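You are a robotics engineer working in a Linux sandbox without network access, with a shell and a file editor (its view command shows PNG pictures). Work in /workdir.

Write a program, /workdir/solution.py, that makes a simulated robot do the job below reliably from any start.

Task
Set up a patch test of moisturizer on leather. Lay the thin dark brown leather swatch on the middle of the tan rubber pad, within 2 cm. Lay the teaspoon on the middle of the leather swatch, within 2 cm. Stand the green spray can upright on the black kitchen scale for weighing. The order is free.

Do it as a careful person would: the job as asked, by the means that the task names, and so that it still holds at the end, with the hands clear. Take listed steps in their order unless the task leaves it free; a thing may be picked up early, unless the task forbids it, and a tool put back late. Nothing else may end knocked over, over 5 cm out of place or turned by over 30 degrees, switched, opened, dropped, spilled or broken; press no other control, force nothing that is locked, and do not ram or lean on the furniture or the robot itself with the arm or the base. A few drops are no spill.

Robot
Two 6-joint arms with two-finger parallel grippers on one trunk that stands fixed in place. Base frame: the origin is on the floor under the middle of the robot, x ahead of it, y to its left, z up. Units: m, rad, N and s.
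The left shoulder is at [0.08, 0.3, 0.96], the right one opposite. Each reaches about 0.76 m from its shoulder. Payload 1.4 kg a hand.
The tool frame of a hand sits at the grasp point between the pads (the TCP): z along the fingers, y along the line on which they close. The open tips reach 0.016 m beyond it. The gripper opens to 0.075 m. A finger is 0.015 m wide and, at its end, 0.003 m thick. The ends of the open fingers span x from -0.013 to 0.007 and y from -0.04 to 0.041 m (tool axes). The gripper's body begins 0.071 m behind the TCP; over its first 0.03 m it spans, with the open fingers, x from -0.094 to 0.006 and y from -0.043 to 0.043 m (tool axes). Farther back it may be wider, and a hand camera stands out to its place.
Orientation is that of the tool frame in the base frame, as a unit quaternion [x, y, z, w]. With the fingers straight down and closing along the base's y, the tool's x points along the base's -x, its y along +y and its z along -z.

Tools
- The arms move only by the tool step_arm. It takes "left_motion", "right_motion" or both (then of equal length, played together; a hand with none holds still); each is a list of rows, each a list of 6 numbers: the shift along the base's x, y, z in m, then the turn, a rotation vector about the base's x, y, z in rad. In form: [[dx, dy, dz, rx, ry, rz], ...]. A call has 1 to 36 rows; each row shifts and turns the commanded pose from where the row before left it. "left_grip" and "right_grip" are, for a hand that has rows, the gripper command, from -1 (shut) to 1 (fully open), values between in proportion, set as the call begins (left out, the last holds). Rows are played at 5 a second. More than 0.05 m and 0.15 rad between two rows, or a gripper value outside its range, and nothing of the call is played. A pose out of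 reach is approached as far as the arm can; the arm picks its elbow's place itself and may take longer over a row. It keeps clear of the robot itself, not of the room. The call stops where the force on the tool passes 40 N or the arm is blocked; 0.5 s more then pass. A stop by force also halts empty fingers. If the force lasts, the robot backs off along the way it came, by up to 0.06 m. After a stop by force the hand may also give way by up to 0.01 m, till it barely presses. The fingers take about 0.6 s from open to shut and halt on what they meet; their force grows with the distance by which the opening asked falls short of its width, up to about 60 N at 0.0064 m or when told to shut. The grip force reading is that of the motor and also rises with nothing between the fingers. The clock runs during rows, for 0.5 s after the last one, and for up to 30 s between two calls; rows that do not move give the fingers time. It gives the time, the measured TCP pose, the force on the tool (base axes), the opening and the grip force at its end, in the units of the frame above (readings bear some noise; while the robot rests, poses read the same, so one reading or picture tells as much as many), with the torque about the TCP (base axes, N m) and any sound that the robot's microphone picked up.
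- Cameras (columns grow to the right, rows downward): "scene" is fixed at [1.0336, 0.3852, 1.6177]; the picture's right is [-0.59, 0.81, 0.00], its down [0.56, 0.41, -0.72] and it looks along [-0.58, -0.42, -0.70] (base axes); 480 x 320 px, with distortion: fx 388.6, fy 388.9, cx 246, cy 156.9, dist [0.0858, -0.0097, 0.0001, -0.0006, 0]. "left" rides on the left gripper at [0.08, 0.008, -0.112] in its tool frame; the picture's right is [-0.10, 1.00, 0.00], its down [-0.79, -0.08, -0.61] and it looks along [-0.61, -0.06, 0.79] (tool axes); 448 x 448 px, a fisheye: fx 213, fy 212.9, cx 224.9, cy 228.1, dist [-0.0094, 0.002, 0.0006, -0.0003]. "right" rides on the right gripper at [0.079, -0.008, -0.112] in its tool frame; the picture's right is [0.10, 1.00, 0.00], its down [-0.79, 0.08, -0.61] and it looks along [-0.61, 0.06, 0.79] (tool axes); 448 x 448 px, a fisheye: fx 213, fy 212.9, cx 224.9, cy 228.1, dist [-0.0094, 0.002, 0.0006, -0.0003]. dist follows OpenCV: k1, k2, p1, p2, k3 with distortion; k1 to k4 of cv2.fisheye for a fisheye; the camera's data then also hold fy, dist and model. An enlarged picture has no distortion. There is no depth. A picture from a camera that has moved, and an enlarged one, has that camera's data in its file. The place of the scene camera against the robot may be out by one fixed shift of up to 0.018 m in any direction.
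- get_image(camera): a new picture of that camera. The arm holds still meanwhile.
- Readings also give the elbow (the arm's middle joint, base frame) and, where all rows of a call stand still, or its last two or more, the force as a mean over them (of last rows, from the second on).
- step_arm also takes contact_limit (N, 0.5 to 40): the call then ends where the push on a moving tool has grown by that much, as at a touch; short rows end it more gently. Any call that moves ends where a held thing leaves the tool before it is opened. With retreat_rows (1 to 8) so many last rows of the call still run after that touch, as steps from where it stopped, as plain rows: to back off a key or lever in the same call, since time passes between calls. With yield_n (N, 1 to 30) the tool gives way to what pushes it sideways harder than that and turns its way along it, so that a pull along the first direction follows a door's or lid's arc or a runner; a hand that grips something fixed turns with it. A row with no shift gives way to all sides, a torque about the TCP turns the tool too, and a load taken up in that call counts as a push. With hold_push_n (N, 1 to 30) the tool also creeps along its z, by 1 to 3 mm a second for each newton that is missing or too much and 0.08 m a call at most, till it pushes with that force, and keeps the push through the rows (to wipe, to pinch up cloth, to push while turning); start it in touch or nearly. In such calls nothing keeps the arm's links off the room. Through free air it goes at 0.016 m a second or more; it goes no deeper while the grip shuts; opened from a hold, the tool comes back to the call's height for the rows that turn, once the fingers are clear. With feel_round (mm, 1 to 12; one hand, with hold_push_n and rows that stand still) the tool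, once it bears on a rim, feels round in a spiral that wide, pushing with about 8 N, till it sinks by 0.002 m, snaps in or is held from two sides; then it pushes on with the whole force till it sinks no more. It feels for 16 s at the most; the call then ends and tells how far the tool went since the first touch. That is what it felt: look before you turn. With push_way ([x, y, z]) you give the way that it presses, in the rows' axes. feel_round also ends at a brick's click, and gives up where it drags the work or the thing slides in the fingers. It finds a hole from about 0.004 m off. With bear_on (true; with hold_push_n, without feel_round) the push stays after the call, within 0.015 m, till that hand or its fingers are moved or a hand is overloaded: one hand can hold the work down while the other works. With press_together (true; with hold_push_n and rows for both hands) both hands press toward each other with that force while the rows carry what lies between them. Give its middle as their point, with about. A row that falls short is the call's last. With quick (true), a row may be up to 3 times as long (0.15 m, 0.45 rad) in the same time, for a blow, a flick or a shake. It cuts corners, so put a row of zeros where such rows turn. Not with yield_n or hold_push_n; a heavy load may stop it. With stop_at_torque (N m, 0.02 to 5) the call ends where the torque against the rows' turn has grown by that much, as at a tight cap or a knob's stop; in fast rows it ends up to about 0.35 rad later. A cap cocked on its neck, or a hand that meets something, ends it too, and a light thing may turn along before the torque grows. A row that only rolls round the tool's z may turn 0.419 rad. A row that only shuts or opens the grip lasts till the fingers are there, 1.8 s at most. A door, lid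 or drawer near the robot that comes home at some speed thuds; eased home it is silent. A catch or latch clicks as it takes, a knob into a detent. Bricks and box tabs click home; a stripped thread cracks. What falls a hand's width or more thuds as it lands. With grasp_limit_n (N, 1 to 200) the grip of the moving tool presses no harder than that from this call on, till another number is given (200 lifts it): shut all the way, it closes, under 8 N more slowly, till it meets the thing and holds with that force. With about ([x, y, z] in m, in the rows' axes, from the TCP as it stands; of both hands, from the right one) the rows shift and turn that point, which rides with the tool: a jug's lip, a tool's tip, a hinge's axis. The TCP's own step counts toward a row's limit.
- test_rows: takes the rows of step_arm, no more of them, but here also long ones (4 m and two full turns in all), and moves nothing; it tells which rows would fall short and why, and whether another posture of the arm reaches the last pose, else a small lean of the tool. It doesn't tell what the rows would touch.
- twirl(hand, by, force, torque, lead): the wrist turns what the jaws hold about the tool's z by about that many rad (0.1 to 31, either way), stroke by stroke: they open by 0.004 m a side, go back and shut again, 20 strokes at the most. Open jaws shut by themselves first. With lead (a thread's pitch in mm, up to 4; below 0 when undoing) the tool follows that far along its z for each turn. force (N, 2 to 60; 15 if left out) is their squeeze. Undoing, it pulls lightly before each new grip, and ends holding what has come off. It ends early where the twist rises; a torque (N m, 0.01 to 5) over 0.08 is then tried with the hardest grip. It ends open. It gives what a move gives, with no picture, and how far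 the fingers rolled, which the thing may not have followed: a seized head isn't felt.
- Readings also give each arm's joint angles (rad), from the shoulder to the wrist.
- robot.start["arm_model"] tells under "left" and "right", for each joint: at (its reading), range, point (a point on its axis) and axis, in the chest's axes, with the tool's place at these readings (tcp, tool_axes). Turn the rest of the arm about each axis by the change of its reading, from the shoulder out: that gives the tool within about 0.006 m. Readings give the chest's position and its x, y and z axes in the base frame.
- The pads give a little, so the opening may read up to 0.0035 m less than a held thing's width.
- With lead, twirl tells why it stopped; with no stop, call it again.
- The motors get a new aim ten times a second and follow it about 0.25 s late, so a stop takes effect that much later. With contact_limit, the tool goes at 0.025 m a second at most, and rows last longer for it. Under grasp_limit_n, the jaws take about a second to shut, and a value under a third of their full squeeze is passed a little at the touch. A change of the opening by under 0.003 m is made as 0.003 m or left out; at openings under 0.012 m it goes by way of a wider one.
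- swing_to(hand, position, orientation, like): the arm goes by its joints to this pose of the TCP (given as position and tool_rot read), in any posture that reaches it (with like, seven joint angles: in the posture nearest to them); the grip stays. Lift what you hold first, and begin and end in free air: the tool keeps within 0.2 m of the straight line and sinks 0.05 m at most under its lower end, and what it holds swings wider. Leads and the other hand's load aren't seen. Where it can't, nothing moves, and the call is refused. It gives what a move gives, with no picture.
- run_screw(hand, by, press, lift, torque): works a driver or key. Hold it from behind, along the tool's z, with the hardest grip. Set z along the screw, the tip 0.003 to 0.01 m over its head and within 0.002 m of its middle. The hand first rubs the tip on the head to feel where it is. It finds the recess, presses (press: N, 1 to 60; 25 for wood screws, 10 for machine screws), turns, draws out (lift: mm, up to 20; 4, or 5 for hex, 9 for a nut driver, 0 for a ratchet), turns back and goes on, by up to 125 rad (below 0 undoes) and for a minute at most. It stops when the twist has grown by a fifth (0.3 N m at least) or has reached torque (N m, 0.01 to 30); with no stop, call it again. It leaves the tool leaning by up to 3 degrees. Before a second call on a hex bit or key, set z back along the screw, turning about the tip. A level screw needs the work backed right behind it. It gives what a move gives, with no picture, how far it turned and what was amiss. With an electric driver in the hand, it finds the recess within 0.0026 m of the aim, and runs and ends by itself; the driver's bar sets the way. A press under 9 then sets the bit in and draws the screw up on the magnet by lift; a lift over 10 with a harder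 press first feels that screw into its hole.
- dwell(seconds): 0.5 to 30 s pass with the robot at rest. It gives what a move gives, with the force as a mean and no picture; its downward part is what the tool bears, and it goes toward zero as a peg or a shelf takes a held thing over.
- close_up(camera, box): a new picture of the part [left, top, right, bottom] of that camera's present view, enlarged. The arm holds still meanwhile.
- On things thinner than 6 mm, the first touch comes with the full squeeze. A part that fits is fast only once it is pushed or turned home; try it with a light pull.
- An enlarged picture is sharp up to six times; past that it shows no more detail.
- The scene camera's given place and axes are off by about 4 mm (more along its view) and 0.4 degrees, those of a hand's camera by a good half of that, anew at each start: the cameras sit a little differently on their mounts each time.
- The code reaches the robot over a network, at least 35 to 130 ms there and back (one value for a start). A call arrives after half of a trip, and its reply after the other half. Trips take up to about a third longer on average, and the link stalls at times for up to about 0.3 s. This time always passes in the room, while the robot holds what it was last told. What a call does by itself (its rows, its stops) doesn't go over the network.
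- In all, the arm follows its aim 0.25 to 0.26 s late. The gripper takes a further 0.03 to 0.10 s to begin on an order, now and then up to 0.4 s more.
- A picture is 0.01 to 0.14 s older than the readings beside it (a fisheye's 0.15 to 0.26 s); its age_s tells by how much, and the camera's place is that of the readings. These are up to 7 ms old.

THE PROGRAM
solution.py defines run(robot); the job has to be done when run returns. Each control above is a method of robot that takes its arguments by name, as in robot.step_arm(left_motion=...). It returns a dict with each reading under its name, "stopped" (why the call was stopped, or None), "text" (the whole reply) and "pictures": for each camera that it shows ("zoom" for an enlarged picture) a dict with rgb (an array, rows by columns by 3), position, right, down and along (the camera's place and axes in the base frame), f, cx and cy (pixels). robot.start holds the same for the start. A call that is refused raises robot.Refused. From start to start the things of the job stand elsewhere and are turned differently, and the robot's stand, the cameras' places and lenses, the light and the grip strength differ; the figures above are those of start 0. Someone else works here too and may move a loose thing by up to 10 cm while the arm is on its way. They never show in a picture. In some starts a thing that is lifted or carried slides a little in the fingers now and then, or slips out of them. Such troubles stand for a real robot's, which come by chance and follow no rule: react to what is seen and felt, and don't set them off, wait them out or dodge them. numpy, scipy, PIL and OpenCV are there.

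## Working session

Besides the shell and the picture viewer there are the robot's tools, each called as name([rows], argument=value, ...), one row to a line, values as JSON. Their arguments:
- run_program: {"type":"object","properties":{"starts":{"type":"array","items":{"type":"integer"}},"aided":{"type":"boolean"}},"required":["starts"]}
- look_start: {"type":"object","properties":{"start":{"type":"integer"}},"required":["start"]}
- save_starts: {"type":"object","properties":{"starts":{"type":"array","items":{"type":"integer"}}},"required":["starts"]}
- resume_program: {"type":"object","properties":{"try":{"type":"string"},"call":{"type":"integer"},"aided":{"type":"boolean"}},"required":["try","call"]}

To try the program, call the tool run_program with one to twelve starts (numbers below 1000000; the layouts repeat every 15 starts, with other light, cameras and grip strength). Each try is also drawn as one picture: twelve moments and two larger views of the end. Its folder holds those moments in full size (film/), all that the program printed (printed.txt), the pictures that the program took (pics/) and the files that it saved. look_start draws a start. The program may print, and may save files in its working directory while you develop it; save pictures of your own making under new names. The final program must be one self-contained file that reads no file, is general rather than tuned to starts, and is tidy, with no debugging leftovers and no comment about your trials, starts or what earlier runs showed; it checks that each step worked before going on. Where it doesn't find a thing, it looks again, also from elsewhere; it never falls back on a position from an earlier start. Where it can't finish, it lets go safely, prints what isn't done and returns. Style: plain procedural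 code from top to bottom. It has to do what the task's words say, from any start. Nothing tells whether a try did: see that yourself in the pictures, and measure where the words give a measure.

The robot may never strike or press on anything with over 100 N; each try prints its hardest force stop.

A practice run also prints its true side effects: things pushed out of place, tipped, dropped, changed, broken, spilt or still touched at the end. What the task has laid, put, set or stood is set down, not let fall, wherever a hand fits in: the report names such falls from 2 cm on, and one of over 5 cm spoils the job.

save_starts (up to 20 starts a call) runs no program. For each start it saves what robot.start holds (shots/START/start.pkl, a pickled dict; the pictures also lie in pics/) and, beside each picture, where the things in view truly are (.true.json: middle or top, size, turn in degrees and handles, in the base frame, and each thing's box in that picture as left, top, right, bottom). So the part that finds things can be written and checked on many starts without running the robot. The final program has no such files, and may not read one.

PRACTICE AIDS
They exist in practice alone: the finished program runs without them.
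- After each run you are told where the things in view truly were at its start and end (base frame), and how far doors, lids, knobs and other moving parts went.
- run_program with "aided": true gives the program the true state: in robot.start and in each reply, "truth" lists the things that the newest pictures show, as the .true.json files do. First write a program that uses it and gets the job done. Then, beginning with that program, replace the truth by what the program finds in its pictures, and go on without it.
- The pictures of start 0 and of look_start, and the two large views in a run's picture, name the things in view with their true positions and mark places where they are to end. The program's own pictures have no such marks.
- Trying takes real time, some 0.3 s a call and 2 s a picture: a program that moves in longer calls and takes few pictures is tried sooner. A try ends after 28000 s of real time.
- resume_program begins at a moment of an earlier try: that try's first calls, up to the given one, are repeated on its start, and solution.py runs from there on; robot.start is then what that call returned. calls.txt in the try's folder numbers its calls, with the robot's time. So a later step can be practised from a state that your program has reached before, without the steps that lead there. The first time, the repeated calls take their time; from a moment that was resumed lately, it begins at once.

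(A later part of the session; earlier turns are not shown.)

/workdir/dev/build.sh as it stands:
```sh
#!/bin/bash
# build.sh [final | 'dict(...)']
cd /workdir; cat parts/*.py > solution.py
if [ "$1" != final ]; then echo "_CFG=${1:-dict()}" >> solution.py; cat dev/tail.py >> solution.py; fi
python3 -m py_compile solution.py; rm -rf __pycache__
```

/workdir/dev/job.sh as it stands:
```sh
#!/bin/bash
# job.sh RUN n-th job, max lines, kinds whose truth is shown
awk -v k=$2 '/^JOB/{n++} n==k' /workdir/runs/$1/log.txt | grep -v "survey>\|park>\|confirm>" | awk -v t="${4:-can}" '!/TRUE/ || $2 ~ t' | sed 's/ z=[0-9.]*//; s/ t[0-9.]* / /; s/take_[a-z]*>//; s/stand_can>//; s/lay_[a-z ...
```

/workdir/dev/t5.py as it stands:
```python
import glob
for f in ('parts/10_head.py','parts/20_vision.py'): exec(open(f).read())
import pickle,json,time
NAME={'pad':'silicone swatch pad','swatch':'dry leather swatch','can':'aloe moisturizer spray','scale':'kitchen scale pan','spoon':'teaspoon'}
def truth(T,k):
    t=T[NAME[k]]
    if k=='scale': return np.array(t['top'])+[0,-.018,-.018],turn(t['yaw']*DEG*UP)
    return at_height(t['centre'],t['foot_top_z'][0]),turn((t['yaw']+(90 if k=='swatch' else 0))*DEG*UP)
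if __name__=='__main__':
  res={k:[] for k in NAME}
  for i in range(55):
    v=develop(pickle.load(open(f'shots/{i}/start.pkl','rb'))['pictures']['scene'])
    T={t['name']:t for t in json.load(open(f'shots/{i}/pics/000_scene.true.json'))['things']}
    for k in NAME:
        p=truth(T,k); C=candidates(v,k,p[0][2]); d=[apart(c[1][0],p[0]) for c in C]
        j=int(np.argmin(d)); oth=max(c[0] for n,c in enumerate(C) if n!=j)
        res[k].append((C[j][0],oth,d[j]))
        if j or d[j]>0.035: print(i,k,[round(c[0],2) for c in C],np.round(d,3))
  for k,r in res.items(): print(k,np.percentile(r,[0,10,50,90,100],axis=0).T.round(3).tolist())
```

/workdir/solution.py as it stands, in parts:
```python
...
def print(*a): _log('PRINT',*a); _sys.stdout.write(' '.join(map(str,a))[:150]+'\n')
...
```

```bash
cd /workdir && for s in 608 607; do n=$(grep -c "^JOB" runs/041_start$s/log.txt); dev/job.sh 041_start$s $n 200 spoon 140 | grep -v "zoom.*\(pad\|scale\|can\)=" | awk '/ grip /{p=1} p||/^JOB/' | sed 's/find>measure>fits_both_ways//' | awk '!/ lower /{print} / lower /{l++; if(l%3==0) print}'; done
```

```text
JOB spoon {'pad': '[562 49 914]', 'scale': '[833 -168 914]', 'swatch': '[561 49 926]', 'pot': '[613 -158 914]', 'can': '[795 -188 932]', 'sp
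c291 grip l n7 d=[0 0 0] p=[594 147 945] F=[-3.14, 0.87, 5.18] gap=0.0022/24.4 
    TRUE spoon [0.608, 0.132, 0.929] 25.0 74 [0.912, 0.945]
c292 move l n4 d=[0 0 40] p=[586 149 954] F=[-11.9, 3.2, -3.6] gap=0.0021/23.1 
    TRUE spoon [0.599, 0.135, 0.936] 25.0 79 [0.917, 0.955]
c293 move l n4 d=[8 -2 31] p=[593 147 972] F=[-2.4, 1.7, -3.0] gap=0.0021/23.1 
    TRUE spoon [0.607, 0.133, 0.953] 26.0 77 [0.935, 0.97]
c294 move l n2 d=[1 0 13] p=[595 148 989] F=[1.9, -0.9, -0.7] gap=0.0021/23.1 
    TRUE spoon [0.608, 0.132, 0.971] 26.0 76 [0.955, 0.987]
  fit#141 hand see_load spoon=0.47 at [592 138 988] d=[-2 -10 -1] rot=[-0.9 -1.8 -1.1]
c296 travel l n9 d=[-39 -87 1] p=[557 65 995] F=[-4.9, 1.5, -3.1] gap=0.0021/23.1 
    TRUE spoon [0.571, 0.048, 0.977] 7.0 75 [0.96, 0.993]
c297 travel>move l n2 d=[-1 -4 -5] p=[556 61 997] F=[-5.4, 4.1, -2.1] gap=0.0021/23.5 
    TRUE spoon [0.57, 0.045, 0.978] 6.0 76 [0.961, 0.995]
c298 travel>move l n2 d=[1 -1 -6] p=[557 61 991] F=[-3.8, 1.9, -0.2] gap=0.0021/22.6 
    TRUE spoon [0.571, 0.045, 0.972] 6.0 76 [0.954, 0.989]
  fit#142 hand locate_hand pad=1.01 scale=0.36 swatch=0.99 can=0.73 at [421 81 1032] d=[-7 -4 3] rot=[ 0.1 -0.7  0.2]
  fit#143 hand locate_hand swatch=0.83 at [557 47 930] d=[1 1 -0] rot=[ 0.1 -0.1 -0.8]
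  fit#144 hand see_load spoon=0.44 at [565 60 987] d=[3 -3 1] rot=[-1.8  2.5  0.5]
    TRUE spoon [0.569, 0.044, 0.959] 6.0 76 [0.941, 0.977]
    TRUE spoon [0.567, 0.043, 0.951] 6.0 77 [0.933, 0.97]
c303 lower l n2 d=[-2 -0 -4] p=[558 60 962] F=[7.4, -2.5, 1.4] gap=0.0021/22.8 
    TRUE spoon [0.566, 0.042, 0.946] 6.0 77 [0.928, 0.965]
    TRUE spoon [0.566, 0.041, 0.943] 6.0 76 [0.925, 0.96]
    TRUE spoon [0.567, 0.039, 0.942] 6.0 76 [0.926, 0.958]
c306 lower l n2 d=[0 0 -4] p=[559 57 954] F=[6.9, -1.7, 1.8] gap=0.0021/23.5 
    TRUE spoon [0.567, 0.039, 0.939] 6.0 75 [0.92, 0.958]
    TRUE spoon [0.568, 0.038, 0.938] 7.0 75 [0.918, 0.958]
    TRUE spoon [0.571, 0.037, 0.938] 7.0 75 [0.918, 0.958]
c309 lower l n2 d=[0 0 -4] p=[563 55 952] F=[7.2, -3.0, 4.1] gap=0.0021/23.6 
    TRUE spoon [0.572, 0.036, 0.938] 7.0 75 [0.918, 0.958]
c310 let_go l n3 d=[0 0 0] p=[562 55 950] F=[5.66, -2.06, 2.63] gap=0.024/0.1 
    TRUE spoon [0.572, 0.042, 0.935] 12.0 5 [0.927, 0.943]
c311 let_go>withdraw>move l n8 d=[-39 18 69] p=[520 75 1002] F=[1.2, 0.2, -1.8] gap=0.0241/0.0 
  fit#147 zoom  swatch=0.83 at [565 53 917] d=[4 4 -9] rot=[ 0.   0.  -0.8]
  fit#148 zoom  swatch=0.71 at [564 52 919] d=[-1 -1 1] rot=[ 0.   0.  -0.7]
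  fit#150 zoom  spoon=0.94 at [572 51 929] d=[3 8 1] rot=[-0.3 -8.2 10.4]
  fit#151 zoom  spoon=0.54 at [585 54 935] d=[13 3 5] rot=[ 4.4 -3.6  5.2]
bias {'left': '[-1 17 0]', 'right': '[-0 8 -15]'}
JOB spoon {'pad': '[562 -74 914]', 'scale': '[843 -210 914]', 'swatch': '[565 -69 926]', 'pot': '[621 -275 914]', 'can': '[805 -195 932]', '
c157 grip r n7 d=[0 0 0] p=[539 119 930] F=[-3.31, -3.18, 0.2] gap=0.0055/24.5 
    TRUE spoon [0.538, 0.126, 0.921] 2.0 7 [0.912, 0.93]
c158 move r n4 d=[0 0 40] p=[536 115 964] F=[-7.0, -6.9, -3.1] gap=0.0055/24.8 
    TRUE spoon [0.535, 0.123, 0.955] 2.0 7 [0.945, 0.965]
  fit#82 hand see_load spoon=0.50 at [537 120 963] d=[1 5 -2] rot=[-2.3 -0.8 -0.5]
c160 travel r n20 d=[15 -193 17] p=[554 -74 972] F=[8.9, 5.3, 2.4] gap=0.0055/24.2 
    TRUE spoon [0.55, -0.063, 0.965] 1.0 8 [0.953, 0.977]
c161 travel>move r n2 d=[-2 -3 10] p=[553 -78 982] F=[4.7, 2.4, 1.4] gap=0.0055/24.8 
    TRUE spoon [0.549, -0.067, 0.976] 2.0 8 [0.965, 0.986]
  fit#83 hand locate_hand pad=0.97 scale=0.52 swatch=0.93 can=0.34 at [425 -105 993] d=[7 -5 -11] rot=[ 0.1 -1.4  0.1]
  fit#84 hand locate_hand swatch=0.73 at [571 -74 919] d=[-2 -0 1] rot=[-0.1 -0.1  0.2]
  fit#85 hand see_load spoon=0.46 at [549 -71 988] d=[1 2 -2] rot=[-2.7  2.5  1.6]
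    TRUE spoon [0.548, -0.069, 0.967] 2.0 8 [0.956, 0.978]
    TRUE spoon [0.551, -0.069, 0.966] 1.0 8 [0.955, 0.976]
c166 lower r n2 d=[1 -0 -8] p=[550 -77 974] F=[2.3, 1.2, 1.4] gap=0.0055/24.3 
    TRUE spoon [0.552, -0.07, 0.961] 1.0 8 [0.951, 0.971]
    TRUE spoon [0.553, -0.07, 0.956] 1.0 8 [0.947, 0.966]
    TRUE spoon [0.553, -0.07, 0.953] 1.0 8 [0.943, 0.962]
c169 lower r n2 d=[0 -1 -4] p=[552 -78 961] F=[0.7, 0.5, 1.5] gap=0.0055/24.7 
    TRUE spoon [0.554, -0.071, 0.949] 1.0 8 [0.939, 0.958]
    TRUE spoon [0.553, -0.071, 0.946] 1.0 8 [0.936, 0.955]
    TRUE spoon [0.554, -0.072, 0.941] 1.0 8 [0.932, 0.951]
c172 lower r n2 d=[-0 0 -4] p=[552 -79 950] F=[1.4, 1.5, 2.4] gap=0.0055/24.4 
    TRUE spoon [0.554, -0.072, 0.938] 1.0 8 [0.928, 0.947]
    TRUE spoon [0.555, -0.072, 0.935] 1.0 8 [0.926, 0.944]
    TRUE spoon [0.557, -0.071, 0.935] 1.0 7 [0.926, 0.944]
c175 lower r n2 d=[0 0 -4] p=[556 -77 947] F=[-0.9, -0.1, 2.3] gap=0.0052/24.6 
    TRUE spoon [0.559, -0.071, 0.935] 1.0 7 [0.926, 0.944]
    TRUE spoon [0.56, -0.07, 0.935] 1.0 6 [0.926, 0.944]
c177 let_go r n3 d=[0 0 0] p=[560 -74 949] F=[0.57, 0.51, 3.36] gap=0.0242/0.1 
    TRUE spoon [0.561, -0.07, 0.935] 1.0 5 [0.927, 0.943]
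c178 let_go>withdraw>move r n8 d=[-47 -18 62] p=[511 -95 988] F=[4.5, 2.0, 0.5] gap=0.0242/0.1 
c179 let_go>withdraw>move r n3 d=[3 2 23] p=[510 -96 1004] F=[2.3, 1.4, -1.6] gap=0.0242/0.1 
  fit#88 zoom  swatch=0.94 at [564 -72 922] d=[-1 -3 -4] rot=[0.  0.  0.3]
  fit#89 zoom  swatch=0.82 at [562 -75 920] d=[-2 -3 -2] rot=[ 0.   0.  -1.1]
  fit#91 zoom  spoon=0.99 at [575 -70 932] d=[4 -4 4] rot=[ 3.2 -0.1 -2.9]
  fit#92 zoom  spoon=0.56 at [580 -71 930] d=[5 -1 -2] rot=[ 15.2 -14.5  -1.5]
bias {'left': '[0 0 0]', 'right': '[10 -5 -6]'}
```

```bash
cd /workdir && n=0; for d in runs/0{17,18,19,2?,3?,4?}_*; do [ -f $d/printed.txt ] || continue; if grep -q "^DROP\|^TOPPLE" $d/log.txt 2>/dev/null; then continue; fi; case $d in runs/03[89]*|runs/040*) continue;; esac; n=$((n+1)); sort -u $d/printed.txt | sed 's/left\|right/X/' | cut -c1-70; done | sort | uniq -c | sort -rn | head -20; for d in runs/0{17,18,19,2?,3?}_*; do grep -q "^DROP\|^TOPPLE" $d/log.txt 2>/dev/null || echo $d; done | wc -l; grep -l "swatch has slipped" runs/*/printed.txt | while read f; do d=$(dirname $f); grep -q "^DROP" $d/log.txt 2>/dev/null || echo natural $d; done; dev/job.sh 041_start602 4 6 spoon 200
```

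```text
     21 the X hand does not see the spoon where it should be
     13 the spoon has slipped out of the X hand
     10 the can has slid down in the fingers
      4 Not done: the spoon on the swatch
      3 the scale has been moved
      3 the X hand does not see the can where it should be
      3 Not done: the can on the scale
      2 no way to take the spoon to the swatch
      1 the can has slipped out of the X hand
      1 the X hand has missed the can
      1 the X hand feels nothing to rest on
      1 the X arm was stopped: stopped in row 7 (left hand): the held thing le
      1 the X arm was stopped: stopped in row 6 (left hand): the held thing le
      1 no way to take the can to the scale
      1 no way to stand the can on the scale
      1 no way to lay the spoon on the swatch
      1 [0.5239, 0.3259, 0.9464] 0.0 stopped in row 2 (X hand): the held thing
      1 [0.5237, 0.2462, 0.9677] 0.0 None
      1 [0.5228, 0.1672, 0.9671] 0.0 None
      1 [0.5217, 0.3251, 0.9585] 0.0 None
113
natural runs/010_start9
JOB spoon {'pad': '[473 41 914]', 'scale': '[686 -137 914]', 'swatch': '[474 45 926]', 'pot': '[467 -105 914]', 'can': '[693 -120 932]', 'spoon': '[883 -259 914]'}
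PRINT no way to take the spoon to the swatch
  fit#129 zoom find>measure>fits_both_ways pad=1.00 at [471 30 903] d=[-3 -12 -11] rot=[0. 0. 0.]
  fit#130 zoom find>measure>fits_both_ways scale=0.90 at [686 -151 904] d=[1 -14 -10] rot=[ 0.  0. -0.]
  fit#131 zoom find>measure>fits_both_ways swatch=0.98 at [472 33 915] d=[-3 -12 -11] rot=[ 0.   0.  -0.2]
  fit#132 zoom find>measure>fits_both_ways swatch=0.84 at [472 33 915] d=[-0 0 -0] rot=[ 0.   0.  -0.4]
```

```bash
cd /workdir && dev/build.sh final && wc -l solution.py && awk 'length>125{print FILENAME": "FNR": "length}' solution.py; grep -n -i "open(\|pickle\|truth\|debug\|trial\b\|start [0-9]\|_CFG\|fit_either" solution.py; python3 - <<'E'
import ast,re
s=open('/workdir/solution.py').read(); t=ast.parse(s)
names=[n.name for n in t.body if isinstance(n,(ast.FunctionDef,ast.ClassDef))]+[x.id for n in t.body if isinstance(n,ast.Assign) for tg in n.targets for x in ast.walk(tg) if isinstance(x,ast.Name)]
print('unused:',[n for n in names if len(re.findall(r'\b'+n+r'\b',s))<2])
E
sed -n '/^def guesses/,/^def note/p' solution.py; md5sum solution.py
```

```text
1589 solution.py
unused: ['run']
def guesses(view, kind):
    """Rough poses of a thing from a whole picture, the likeliest first."""
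    found = candidates(view, kind, PAD_TOP if kind == "swatch" else TABLE, table["edge"], 2)
    if kind == "swatch":
        found += candidates(view, kind, POT_TOP, table["edge"], 2)
    if kind == "can":
        found += candidates(view, kind, TABLE, table["edge"], 3, upright=True)
    else:
        score, (place, axes) = found[0]
        angles = (90,) if kind in SLABS else (30, 60, 90, 120, 150)
        found += [(score, (place, turn(angle * DEG * UP) @ axes)) for angle in angles]
    ranked = []
    for score, pose in found:
        if score > 0.25 * max(pair[0] for pair in found):
            upright = kind == "can" and not lying(pose)
            loose = 0.025 if upright else 0.018 if kind in SLABS else 0.007
            pose, share = fit(view, kind, pose, (loose, loose, 0.005, 0, 0, 0 if upright else 0.06))
            ranked.append((score ** 0.5 * share + (upright or raised(pose)), pose))
            if upright:  # with its foot hidden, it stands nearer than it seems
                ranked.append((1, moved(pose, 0.06 * level(heading(view["position"] - pose[0])))))
    return [pose for worth, pose in sorted(ranked, key=lambda pair: -pair[0])]


def find(robot, camera, kind):
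    """A thing's pose by a camera's latest picture: where it last was, else anywhere. None where it is not seen."""
    pose, share = measure(robot, camera, kind, settled(kind, world[kind])) if kind in world else (None, 0.0)
    if share >= SURE[kind]:
        return pose
    to_beat = max(share + 0.1, 0.62 if kind == "spoon" else 0)
    for guess in spoon_guesses(robot, camera) if kind == "spoon" else guesses(latest[camera], kind):
        if kind == "can" and lying(guess) and share > 0.4 and not lying(pose):
            break  # the upper part of a standing can looks much like a lying one
        other = measure(robot, camera, kind, guess)
        if apart(other[0][0], guess[0]) > 0.015:
            other = measure(robot, camera, kind, other[0])
        if other[1] > to_beat:
            pose, share = other
            to_beat = share
        if share >= SURE[kind]:
            break
    doubted = kind == "spoon" and camera == "scene" and missed
    return pose if share >= (SURE if doubted else ENOUGH)[kind] else None


def note(kind, pose):
2b8220f150b23e9d0e6e7509e9a16241  solution.py
```

```bash
cd /workdir && time python3 dev/t42.py pad,swatch 2>&1 | tail -12 | cut -c1-260
```

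```text
pad [[0.002, 0.004, 0.014, 0.024, 9.0], [0.0, 0.035, 0.277, 0.722, 1.204], [0.0, 0.688, 1.0, 1.0, 1.0], [0.0, 0.0, 0.0, 0.257, 0.6]]
   13 13 [0.07 0.44 1.77] [9.   0.   0.   0.55]
   503 8 [0.25 0.63 1.52] [ 0.012 -0.721  0.544  0.6  ]
   545 5 [0.18 0.49 1.81] [9.  0.  0.  0.5]
swatch [[0.001, 0.004, 0.013, 0.024, 0.034], [0.009, 0.033, 0.378, 1.104, 3.066], [0.72, 0.838, 0.958, 0.992, 1.0], [0.0, 0.0, 0.0, 0.133, 0.333]]
   504 9 [1.1  0.6  1.56] [0.033 0.079 0.917 0.   ]
   545 5 [0.18 0.49 1.81] [ 0.034 -0.703  0.842  0.   ]
real	2m57.370s
user	5m16.266s
sys	0m24.300s
```

run_program(starts=[700,701,702,703,704,705,706,707,708,709,710,711])

```text
start 700: the program ran to its end; ended at 163 s after 151 calls; force stops 0; side effects: none; picture: runs/042_start700/film.png
truly, at the start (base frame, m): dry leather swatch middle [0.61, -0.07, 1.01], turned -90.0 degrees; silicone swatch pad middle [0.528, 0.122, 0.92], turned 93.0 degrees; teaspoon middle [0.522, 0.234, 0.921], turned 0.0 degrees; aloe moisturizer spray middle [0.688, -0.257, 1.009], turned 15.0 degrees; kitchen scale pan top [0.764, -0.032, 0.932], turned 0.0 degrees; cotton bud pot middle [0.61, -0.07, 0.961], turned -90.0 degrees; aloe spray collar middle [0.688, -0.257, 1.111], turned to 0.0 degrees (shut 0.0, open 35.0); aloe spray button middle [0.688, -0.257, 1.126], slid to -0.0 (shut 0.0, open 0.004); kitchen scale middle [0.764, -0.05, 0.923], turned 0.0 degrees
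truly, at the end (base frame, m): dry leather swatch middle [0.528, 0.127, 0.927], turned -92.0 degrees; silicone swatch pad middle [0.528, 0.122, 0.92], turned 93.0 degrees; teaspoon middle [0.53, 0.127, 0.935], turned -10.0 degrees; aloe moisturizer spray middle [0.748, -0.061, 1.027], turned 53.0 degrees
truly, parts that move: aloe spray collar turns from 0 (shut) to 35 (open) degrees: 0 at the start, 0 to 0 on the way, 0 at the end; aloe spray button slides from 0 (shut) to 4 (open) mm: -0 at the start, -0 to -0 on the way, -0 at the end; kitchen scale tare button slides from 0 (shut) to 2 (open) mm: -0 at the start, -0 to -0 on the way, -0 at the end

start 701: the program ran to its end; ended at 175 s after 146 calls; force stops 0; side effects: none; picture: runs/042_start701/film.png
truly, at the start (base frame, m): dry leather swatch middle [0.61, -0.17, 1.01], turned -90.0 degrees; silicone swatch pad middle [0.552, 0.13, 0.92], turned 92.0 degrees; teaspoon middle [0.526, 0.309, 0.921], turned 0.0 degrees; aloe moisturizer spray middle [0.559, -0.279, 1.009], turned 1.0 degrees; kitchen scale pan top [0.796, -0.132, 0.932], turned 0.0 degrees; cotton bud pot middle [0.61, -0.17, 0.961], turned -90.0 degrees; aloe spray collar middle [0.559, -0.279, 1.111], turned to 0.0 degrees (shut 0.0, open 35.0); aloe spray button middle [0.559, -0.279, 1.126], slid to -0.0 (shut 0.0, open 0.004); envelope middle [0.845, 0.285, 0.914], its own corners [[0.755, 0.38, 0.914], [0.837, 0.154, 0.917], [0.935, 0.19, 0.917], [0.853, 0.416, 0.914]], 100% lying open
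truly, at the end (base frame, m): dry leather swatch middle [0.55, 0.131, 0.927], turned -79.0 degrees; silicone swatch pad middle [0.552, 0.13, 0.92], turned 92.0 degrees; teaspoon middle [0.549, 0.132, 0.935], turned -18.0 degrees; aloe moisturizer spray middle [0.808, -0.164, 1.027], turned 25.0 degrees; kitchen scale pan top [0.796, -0.132, 0.932], turned 0.0 degrees; cotton bud pot middle [0.61, -0.17, 0.962], turned -90.0 degrees
truly, parts that move: aloe spray collar turns from 0 (shut) to 35 (open) degrees: 0 at the start, 0 to 0 on the way, 0 at the end; aloe spray button slides from 0 (shut) to 4 (open) mm: -0 at the start, -0 to -0 on the way, -0 at the end; kitchen scale tare button slides from 0 (shut) to 2 (open) mm: -0 at the start, -0 to -0 on the way, -0 at the end
the can has shifted in the fingers

start 702: the program ran to its end; ended at 180 s after 156 calls; force stops 0; side effects: none; picture: runs/042_start702/film.png
truly, at the start (base frame, m): dry leather swatch middle [0.61, -0.07, 1.01], turned -90.0 degrees; silicone swatch pad middle [0.54, 0.207, 0.92], turned 152.0 degrees; teaspoon middle [0.588, 0.42, 0.921], turned 0.0 degrees; aloe moisturizer spray middle [0.646, -0.329, 1.009], turned 152.0 degrees; kitchen scale pan top [0.761, -0.032, 0.932], turned 0.0 degrees; cotton bud pot middle [0.61, -0.07, 0.961], turned -90.0 degrees; aloe spray collar middle [0.646, -0.329, 1.111], turned to 0.0 degrees (shut 0.0, open 35.0); aloe spray button middle [0.646, -0.329, 1.126], slid to -0.0 (shut 0.0, open 0.004); kitchen scale middle [0.761, -0.05, 0.923], turned 0.0 degrees
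truly, at the end (base frame, m): dry leather swatch middle [0.54, 0.208, 0.927], turned -59.0 degrees; silicone swatch pad middle [0.54, 0.207, 0.92], turned 152.0 degrees; teaspoon middle [0.535, 0.209, 0.935], turned 0.0 degrees; aloe moisturizer spray middle [0.739, -0.061, 1.027], turned -176.0 degrees; kitchen scale pan top [0.761, -0.032, 0.932], turned 0.0 degrees; cotton bud pot middle [0.61, -0.07, 0.962], turned -90.0 degrees
truly, parts that move: aloe spray collar turns from 0 (shut) to 35 (open) degrees: 0 at the start, 0 to 0 on the way, 0 at the end; aloe spray button slides from 0 (shut) to 4 (open) mm: -0 at the start, -0 to -0 on the way, -0 at the end; kitchen scale tare button slides from 0 (shut) to 2 (open) mm: -0 at the start, -0 to -0 on the way, -0 at the end
the can has shifted in the fingers
the spoon has slipped out of the left hand

start 703: the program ran to its end; ended at 294 s after 244 calls; force stops 0; side effects: none; picture: runs/042_start703/film.png
truly, at the start (base frame, m): dry leather swatch middle [0.46, -0.07, 1.01], turned -90.0 degrees; silicone swatch pad middle [0.455, 0.137, 0.92], turned 102.0 degrees; teaspoon middle [0.459, 0.371, 0.921], turned 0.0 degrees; aloe moisturizer spray middle [0.41, -0.192, 1.009], turned -149.0 degrees; kitchen scale pan top [0.68, -0.065, 0.932], turned 0.0 degrees; aloe spray collar middle [0.41, -0.192, 1.111], turned to 0.0 degrees (shut 0.0, open 35.0); aloe spray button middle [0.41, -0.192, 1.126], slid to -0.0 (shut 0.0, open 0.004); cotton bud pot middle [0.46, -0.07, 0.961], turned -90.0 degrees; envelope middle [0.695, 0.385, 0.914], its own corners [[0.605, 0.48, 0.914], [0.687, 0.254, 0.917], [0.785, 0.29, 0.917], [0.703, 0.516, 0.914]], 100% lying open
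truly, at the end (base frame, m): dry leather swatch middle [0.457, 0.141, 0.927], turned -71.0 degrees; silicone swatch pad middle [0.455, 0.137, 0.92], turned 101.0 degrees; teaspoon middle [0.455, 0.144, 0.935], turned -7.0 degrees; aloe moisturizer spray middle [0.679, -0.07, 1.027], turned -125.0 degrees; kitchen scale pan top [0.68, -0.065, 0.932], turned 0.0 degrees; cotton bud pot middle [0.46, -0.07, 0.962], turned -90.0 degrees; envelope middle [0.695, 0.385, 0.914], its own corners [[0.605, 0.48, 0.914], [0.687, 0.254, 0.917], [0.785, 0.29, 0.917], [0.703, 0.516, 0.914]], 100% lying open
truly, parts that move: aloe spray collar turns from 0 (shut) to 35 (open) degrees: 0 at the start, 0 to 0 on the way, 0 at the end; aloe spray button slides from 0 (shut) to 4 (open) mm: -0 at the start, -0 to -0 on the way, -0 at the end; kitchen scale tare button slides from 0 (shut) to 2 (open) mm: -0 at the start, -0 to -0 on the way, -0 at the end
the can has slid down in the fingers
the can has slid down in the fingers
the spoon has slipped out of the left hand
the left hand does not see the spoon where it should be

start 704: the program ran to its end; ended at 156 s after 136 calls; force stops 0; side effects: none; picture: runs/042_start704/film.png
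truly, at the start (base frame, m): dry leather swatch middle [0.46, -0.22, 1.01], turned -90.0 degrees; silicone swatch pad middle [0.466, -0.006, 0.92], turned 126.0 degrees; teaspoon middle [0.483, 0.19, 0.921], turned 0.0 degrees; aloe moisturizer spray middle [0.444, -0.46, 1.009], turned 70.0 degrees; kitchen scale pan top [0.68, -0.231, 0.932], turned 0.0 degrees; aloe spray collar middle [0.444, -0.46, 1.111], turned to 0.0 degrees (shut 0.0, open 35.0); aloe spray button middle [0.444, -0.46, 1.126], slid to -0.0 (shut 0.0, open 0.004); cotton bud pot middle [0.46, -0.22, 0.961], turned -90.0 degrees; envelope middle [0.695, 0.235, 0.914], its own corners [[0.605, 0.33, 0.914], [0.687, 0.104, 0.917], [0.785, 0.14, 0.917], [0.703, 0.366, 0.914]], 100% lying open
truly, at the end (base frame, m): dry leather swatch middle [0.464, -0.01, 0.927], turned -70.0 degrees; silicone swatch pad middle [0.466, -0.006, 0.92], turned 126.0 degrees; teaspoon middle [0.464, -0.011, 0.935], turned 21.0 degrees; aloe moisturizer spray middle [0.692, -0.228, 1.027], turned 106.0 degrees; kitchen scale pan top [0.68, -0.231, 0.932], turned 0.0 degrees; cotton bud pot middle [0.46, -0.22, 0.962], turned -90.0 degrees; aloe spray collar middle [0.692, -0.228, 1.129], turned to 0.0 degrees (shut 0.0, open 35.0); aloe spray button middle [0.692, -0.228, 1.144], slid to -0.0 (shut 0.0, open 0.004); kitchen scale middle [0.68, -0.249, 0.923], turned 0.0 degrees; envelope middle [0.695, 0.235, 0.914], its own corners [[0.605, 0.33, 0.914], [0.687, 0.104, 0.917], [0.785, 0.14, 0.917], [0.703, 0.366, 0.914]], 100% lying open
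truly, parts that move: aloe spray collar turns from 0 (shut) to 35 (open) degrees: 0 at the start, 0 to 0 on the way, 0 at the end; aloe spray button slides from 0 (shut) to 4 (open) mm: -0 at the start, -0 to -0 on the way, -0 at the end; kitchen scale tare button slides from 0 (shut) to 2 (open) mm: -0 at the start, -0 to -0 on the way, -0 at the end

start 705: the program ran to its end; ended at 161 s after 132 calls; force stops 0; side effects: none; picture: runs/042_start705/film.png
truly, at the start (base frame, m): dry leather swatch middle [0.61, -0.07, 1.01], turned -90.0 degrees; silicone swatch pad middle [0.522, 0.104, 0.92], turned 172.0 degrees; teaspoon middle [0.616, 0.264, 0.921], turned 0.0 degrees; aloe moisturizer spray middle [0.666, -0.235, 1.009], turned 87.0 degrees; kitchen scale pan top [0.744, -0.032, 0.932], turned 0.0 degrees; cotton bud pot middle [0.61, -0.07, 0.961], turned -90.0 degrees; aloe spray collar middle [0.666, -0.235, 1.111], turned to 0.0 degrees (shut 0.0, open 35.0); aloe spray button middle [0.666, -0.235, 1.126], slid to -0.0 (shut 0.0, open 0.004); kitchen scale middle [0.744, -0.05, 0.923], turned 0.0 degrees; kitchen scale tare button middle [0.799, -0.136, 0.933], slid to -0.0 (shut 0.0, open 0.002)
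truly, at the end (base frame, m): dry leather swatch middle [0.524, 0.106, 0.927], turned -80.0 degrees; silicone swatch pad middle [0.522, 0.104, 0.92], turned 172.0 degrees; teaspoon middle [0.525, 0.104, 0.935], turned -21.0 degrees; aloe moisturizer spray middle [0.725, -0.05, 1.027], turned 131.0 degrees; kitchen scale pan top [0.744, -0.032, 0.932], turned 0.0 degrees; cotton bud pot middle [0.61, -0.07, 0.962], turned -90.0 degrees
truly, parts that move: aloe spray collar turns from 0 (shut) to 35 (open) degrees: 0 at the start, 0 to 0 on the way, 0 at the end; aloe spray button slides from 0 (shut) to 4 (open) mm: -0 at the start, -0 to -0 on the way, -0 at the end; kitchen scale tare button slides from 0 (shut) to 2 (open) mm: -0 at the start, -0 to -0 on the way, -0 at the end

start 706: the program ran to its end; ended at 177 s after 140 calls; force stops 0; side effects: none; picture: runs/042_start706/film.png
truly, at the start (base frame, m): dry leather swatch middle [0.61, -0.17, 1.01], turned -90.0 degrees; silicone swatch pad middle [0.549, 0.004, 0.92], turned -38.0 degrees; teaspoon middle [0.533, 0.32, 0.921], turned 0.0 degrees; aloe moisturizer spray middle [0.683, -0.366, 1.009], turned 10.0 degrees; kitchen scale pan top [0.782, -0.132, 0.932], turned 0.0 degrees; cotton bud pot middle [0.61, -0.17, 0.961], turned -90.0 degrees; aloe spray collar middle [0.683, -0.366, 1.111], turned to 0.0 degrees (shut 0.0, open 35.0); aloe spray button middle [0.683, -0.366, 1.126], slid to -0.0 (shut 0.0, open 0.004); kitchen scale middle [0.782, -0.15, 0.923], turned 0.0 degrees; kitchen scale tare button middle [0.837, -0.236, 0.933], slid to -0.0 (shut 0.0, open 0.002); envelope middle [0.845, 0.285, 0.914], its own corners [[0.755, 0.38, 0.914],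 [0.837, 0.154, 0.917], [0.935, 0.19, 0.917], [0.853, 0.416, 0.914]], 100% lying open
truly, at the end (base frame, m): dry leather swatch middle [0.546, 0.001, 0.927], turned -64.0 degrees; silicone swatch pad middle [0.549, 0.004, 0.92], turned -38.0 degrees; teaspoon middle [0.548, -0.004, 0.935], turned -70.0 degrees; aloe moisturizer spray middle [0.76, -0.166, 1.027], turned 51.0 degrees; kitchen scale pan top [0.782, -0.132, 0.932], turned 0.0 degrees; cotton bud pot middle [0.61, -0.17, 0.962], turned -90.0 degrees
truly, parts that move: aloe spray collar turns from 0 (shut) to 35 (open) degrees: 0 at the start, 0 to 0 on the way, 0 at the end; aloe spray button slides from 0 (shut) to 4 (open) mm: -0 at the start, -0 to -0 on the way, -0 at the end; kitchen scale tare button slides from 0 (shut) to 2 (open) mm: -0 at the start, -0 to -0 on the way, -0 at the end
the left hand does not see the spoon where it should be

start 707: the program ran to its end; ended at 142 s after 120 calls; force stops 0; side effects: none; picture: runs/042_start707/film.png
truly, at the start (base frame, m): dry leather swatch middle [0.46, -0.12, 1.01], turned -90.0 degrees; silicone swatch pad middle [0.466, 0.029, 0.92], turned 97.0 degrees; teaspoon middle [0.442, 0.189, 0.921], turned 0.0 degrees; aloe moisturizer spray middle [0.473, -0.283, 1.009], turned -141.0 degrees; kitchen scale pan top [0.68, -0.135, 0.932], turned 0.0 degrees; aloe spray collar middle [0.473, -0.283, 1.111], turned to 0.0 degrees (shut 0.0, open 35.0); aloe spray button middle [0.473, -0.283, 1.126], slid to -0.0 (shut 0.0, open 0.004); envelope middle [0.695, 0.335, 0.914], its own corners [[0.605, 0.43, 0.914], [0.687, 0.204, 0.917], [0.785, 0.24, 0.917], [0.703, 0.466, 0.914]], 100% lying open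; cotton bud pot middle [0.46, -0.12, 0.961], turned -90.0 degrees
truly, at the end (base frame, m): dry leather swatch middle [0.468, 0.031, 0.927], turned -78.0 degrees; silicone swatch pad middle [0.466, 0.029, 0.92], turned 97.0 degrees; teaspoon middle [0.47, 0.031, 0.935], turned -18.0 degrees; aloe moisturizer spray middle [0.685, -0.139, 1.027], turned -125.0 degrees; kitchen scale pan top [0.68, -0.135, 0.932], turned 0.0 degrees; cotton bud pot middle [0.46, -0.12, 0.962], turned -90.0 degrees; envelope middle [0.695, 0.335, 0.914], its own corners [[0.605, 0.43, 0.914], [0.687, 0.204, 0.917], [0.785, 0.24, 0.917], [0.703, 0.466, 0.914]], 100% lying open; aloe spray collar middle [0.685, -0.139, 1.129], turned to 0.0 degrees (shut 0.0, open 35.0); aloe spray button middle [0.685, -0.139, 1.144], slid to -0.0 (shut 0.0, open 0.004)
truly, parts that move: aloe spray collar turns from 0 (shut) to 35 (open) degrees: 0 at the start, 0 to 0 on the way, 0 at the end; aloe spray button slides from 0 (shut) to 4 (open) mm: -0 at the start, -0 to -0 on the way, -0 at the end; kitchen scale tare button slides from 0 (shut) to 2 (open) mm: -0 at the start, -0 to -0 on the way, -0 at the end

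start 708: the program ran to its end; ended at 172 s after 136 calls; force stops 0; side effects: none; picture: runs/042_start708/film.png
truly, at the start (base frame, m): dry leather swatch middle [0.61, -0.07, 1.01], turned -90.0 degrees; silicone swatch pad middle [0.54, 0.117, 0.92], turned -82.0 degrees; teaspoon middle [0.561, 0.407, 0.921], turned 0.0 degrees; aloe moisturizer spray middle [0.561, -0.272, 1.009], turned 38.0 degrees; kitchen scale pan top [0.751, -0.032, 0.932], turned 0.0 degrees; aloe spray collar middle [0.561, -0.272, 1.111], turned to 0.0 degrees (shut 0.0, open 35.0); aloe spray button middle [0.561, -0.272, 1.126], slid to -0.0 (shut 0.0, open 0.004); cotton bud pot middle [0.61, -0.07, 0.961], turned -90.0 degrees
truly, at the end (base frame, m): dry leather swatch middle [0.537, 0.117, 0.927], turned -80.0 degrees; silicone swatch pad middle [0.54, 0.117, 0.92], turned -82.0 degrees; teaspoon middle [0.545, 0.122, 0.935], turned 10.0 degrees; aloe moisturizer spray middle [0.728, -0.05, 1.027], turned 86.0 degrees; kitchen scale pan top [0.751, -0.032, 0.932], turned 0.0 degrees; cotton bud pot middle [0.61, -0.07, 0.962], turned -90.0 degrees
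truly, parts that move: aloe spray collar turns from 0 (shut) to 35 (open) degrees: 0 at the start, 0 to 0 on the way, 0 at the end; aloe spray button slides from 0 (shut) to 4 (open) mm: -0 at the start, -0 to -0 on the way, -0 at the end; kitchen scale tare button slides from 0 (shut) to 2 (open) mm: -0 at the start, -0 to -0 on the way, -0 at the end
the left hand does not see the spoon where it should be

start 709: the program ran to its end; ended at 258 s after 247 calls; force stops 0; side effects: none; picture: runs/042_start709/film.png
truly, at the start (base frame, m): dry leather swatch middle [0.46, -0.12, 1.01], turned -90.0 degrees; silicone swatch pad middle [0.429, 0.117, 0.92], turned -73.0 degrees; teaspoon middle [0.523, 0.321, 0.921], turned 0.0 degrees; aloe moisturizer spray middle [0.449, -0.313, 1.009], turned -124.0 degrees; kitchen scale pan top [0.68, -0.105, 0.932], turned 0.0 degrees; aloe spray collar middle [0.449, -0.313, 1.111], turned to 0.0 degrees (shut 0.0, open 35.0); aloe spray button middle [0.449, -0.313, 1.126], slid to -0.0 (shut 0.0, open 0.004); envelope middle [0.695, 0.335, 0.914], its own corners [[0.605, 0.43, 0.914], [0.687, 0.204, 0.917], [0.785, 0.24, 0.917], [0.703, 0.466, 0.914]], 100% lying open; cotton bud pot middle [0.46, -0.12, 0.961], turned -90.0 degrees
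truly, at the end (base frame, m): dry leather swatch middle [0.432, 0.122, 0.927], turned -71.0 degrees; silicone swatch pad middle [0.429, 0.117, 0.92], turned -73.0 degrees; teaspoon middle [0.434, 0.12, 0.935], turned -2.0 degrees; aloe moisturizer spray middle [0.685, -0.109, 1.027], turned -97.0 degrees; kitchen scale pan top [0.68, -0.105, 0.932], turned 0.0 degrees; envelope middle [0.695, 0.335, 0.914], its own corners [[0.605, 0.43, 0.914], [0.687, 0.204, 0.917], [0.785, 0.24, 0.917], [0.703, 0.466, 0.914]], 100% lying open; cotton bud pot middle [0.46, -0.12, 0.962], turned -90.0 degrees
truly, parts that move: aloe spray collar turns from 0 (shut) to 35 (open) degrees: 0 at the start, 0 to 0 on the way, 0 at the end; aloe spray button slides from 0 (shut) to 4 (open) mm: -0 at the start, -0 to -0 on the way, -0 at the end; kitchen scale tare button slides from 0 (shut) to 2 (open) mm: -0 at the start, -0 to -0 on the way, -0 at the end

start 710: the program ran to its end; ended at 222 s after 203 calls; force stops 0; side effects: none; picture: runs/042_start710/film.png
truly, at the start (base frame, m): dry leather swatch middle [0.46, -0.12, 1.01], turned -90.0 degrees; silicone swatch pad middle [0.384, 0.105, 0.92], turned -99.0 degrees; teaspoon middle [0.438, 0.38, 0.921], turned 0.0 degrees; aloe moisturizer spray middle [0.522, -0.343, 1.009], turned -174.0 degrees; kitchen scale pan top [0.646, -0.082, 0.932], turned 0.0 degrees; aloe spray collar middle [0.522, -0.343, 1.111], turned to 0.0 degrees (shut 0.0, open 35.0); aloe spray button middle [0.522, -0.343, 1.126], slid to -0.0 (shut 0.0, open 0.004); envelope middle [0.695, 0.335, 0.914], its own corners [[0.605, 0.43, 0.914], [0.687, 0.204, 0.917], [0.785, 0.24, 0.917], [0.703, 0.466,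 0.914]], 100% lying open; cotton bud pot middle [0.46, -0.12, 0.961], turned -90.0 degrees
truly, at the end (base frame, m): dry leather swatch middle [0.379, 0.107, 0.927], turned -90.0 degrees; silicone swatch pad middle [0.384, 0.105, 0.92], turned -99.0 degrees; teaspoon middle [0.384, 0.107, 0.935], turned -19.0 degrees; aloe moisturizer spray middle [0.654, -0.084, 1.028], turned -135.0 degrees; kitchen scale pan top [0.646, -0.082, 0.932], turned 0.0 degrees; cotton bud pot middle [0.46, -0.12, 0.962], turned -90.0 degrees; envelope middle [0.695, 0.335, 0.914], its own corners [[0.605, 0.43, 0.914], [0.687, 0.204, 0.917], [0.785, 0.24, 0.917], [0.703, 0.466, 0.914]], 100% lying open; aloe spray collar middle [0.654, -0.084, 1.129], turned to 0.0 degrees (shut 0.0, open 35.0); aloe spray button middle [0.654, -0.084, 1.144], slid to -0.0 (shut 0.0, open 0.004)
truly, parts that move: aloe spray collar turns from 0 (shut) to 35 (open) degrees: 0 at the start, 0 to 0 on the way, 0 at the end; aloe spray button slides from 0 (shut) to 4 (open) mm: -0 at the start, -0 to -0 on the way, -0 at the end; kitchen scale tare button slides from 0 (shut) to 2 (open) mm: -0 at the start, -0 to -0 on the way, -0 at the end
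the left hand does not see the spoon where it should be

start 711: the program ran to its end; ended at 169 s after 133 calls; force stops 0; side effects: none; picture: runs/042_start711/film.png
truly, at the start (base frame, m): dry leather swatch middle [0.46, -0.12, 1.01], turned -90.0 degrees; silicone swatch pad middle [0.438, 0.092, 0.92], turned 22.0 degrees; teaspoon middle [0.449, 0.321, 0.921], turned 0.0 degrees; aloe moisturizer spray middle [0.462, -0.291, 1.009], turned 63.0 degrees; kitchen scale pan top [0.714, -0.082, 0.932], turned 0.0 degrees; aloe spray collar middle [0.462, -0.291, 1.111], turned to 0.0 degrees (shut 0.0, open 35.0); aloe spray button middle [0.462, -0.291, 1.126], slid to -0.0 (shut 0.0, open 0.004); cotton bud pot middle [0.46, -0.12, 0.961], turned -90.0 degrees
truly, at the end (base frame, m): dry leather swatch middle [0.439, 0.094, 0.927], turned -82.0 degrees; silicone swatch pad middle [0.438, 0.092, 0.92], turned 22.0 degrees; teaspoon middle [0.441, 0.093, 0.935], turned -21.0 degrees; aloe moisturizer spray middle [0.716, -0.078, 1.027], turned 80.0 degrees; kitchen scale pan top [0.714, -0.082, 0.932], turned 0.0 degrees; cotton bud pot middle [0.46, -0.12, 0.962], turned -90.0 degrees; envelope middle [0.695, 0.335, 0.914], its own corners [[0.605, 0.43, 0.914], [0.687, 0.204, 0.917], [0.785, 0.24, 0.917], [0.703, 0.466, 0.914]], 100% lying open
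truly, parts that move: aloe spray collar turns from 0 (shut) to 35 (open) degrees: 0 at the start, 0 to 0 on the way, 0 at the end; aloe spray button slides from 0 (shut) to 4 (open) mm: -0 at the start, -0 to -0 on the way, -0 at the end; kitchen scale tare button slides from 0 (shut) to 2 (open) mm: -0 at the start, -0 to -0 on the way, -0 at the end
```

View /workdir/runs/042_start709/film.png

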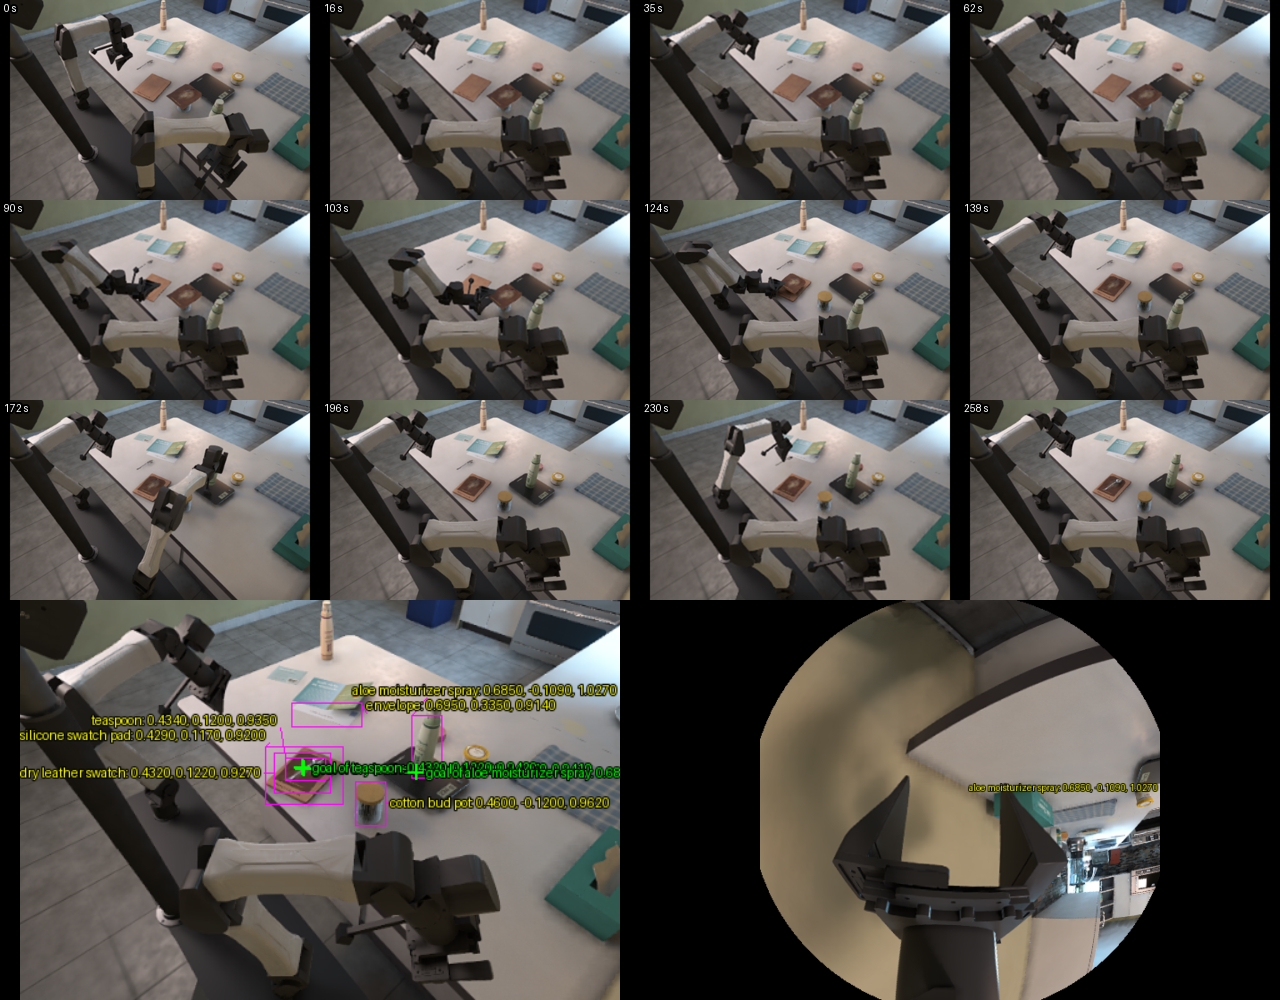

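View /workdir/runs/042_start703/film.png

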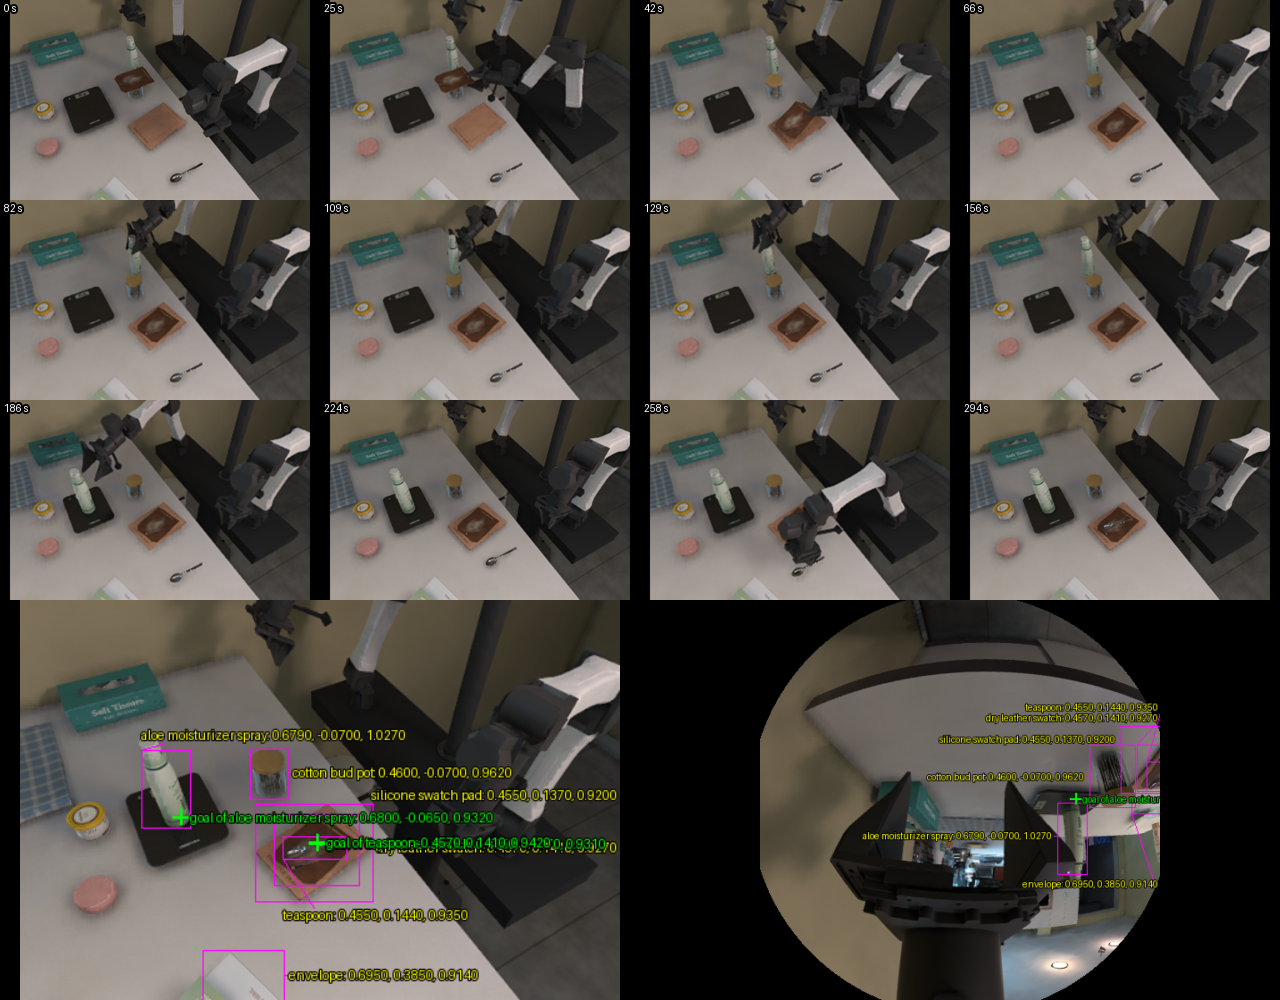

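```bash
cd /workdir && head -3 runs/042_start709/calls.txt | cut -c1-150; for s in 709 710; do grep -o "step_arm\|close_up\|get_image" runs/042_start$s/calls.txt | uniq -c | awk '{printf "%s%s ", substr($2,1,1),$1}'; echo; done
```

```text
1 2.0 s step_arm
2 5.9 s step_arm
3 6.0 s get_image
s2 g1 c46 s1 g2 s2 g2 s2 g2 s2 g2 s2 g2 s2 g2 s2 c1 g1 s2 c1 s2 c1 g1 c14 s5 c1 g1 c1 s2 c1 g1 c5 s1 c1 g1 c5 s4 g1 c17 s1 g1 s2 g1 s3 g1 s5 c1 g1 c4 g1 c1 s11 c1 g1 c4 s3 g1 c5 s1 g1 s1 g1 s7 g1 s1 g1 s9 g1 s2 g1 s2 g2 s15 g1 c8 
s2 g1 c5 s1 c1 g1 s1 c1 s3 c1 g1 c14 s5 c1 g1 c4 g1 c1 s1 c1 g1 c5 s1 c1 s4 g1 c5 s1 g1 s3 g1 s2 g1 s4 c1 g1 c1 s13 c1 s3 g1 c5 s1 g1 s1 g1 s3 g1 c43 s1 g2 s3 g1 s2 g1 s9 g1 s2 g1 s1 g2 s16 g1 c5 
```

```bash
cd /workdir && cp solution.py dev/final_v2.py && dev/build.sh "dict(stop=('can',))"
```

```text
(no output)
```

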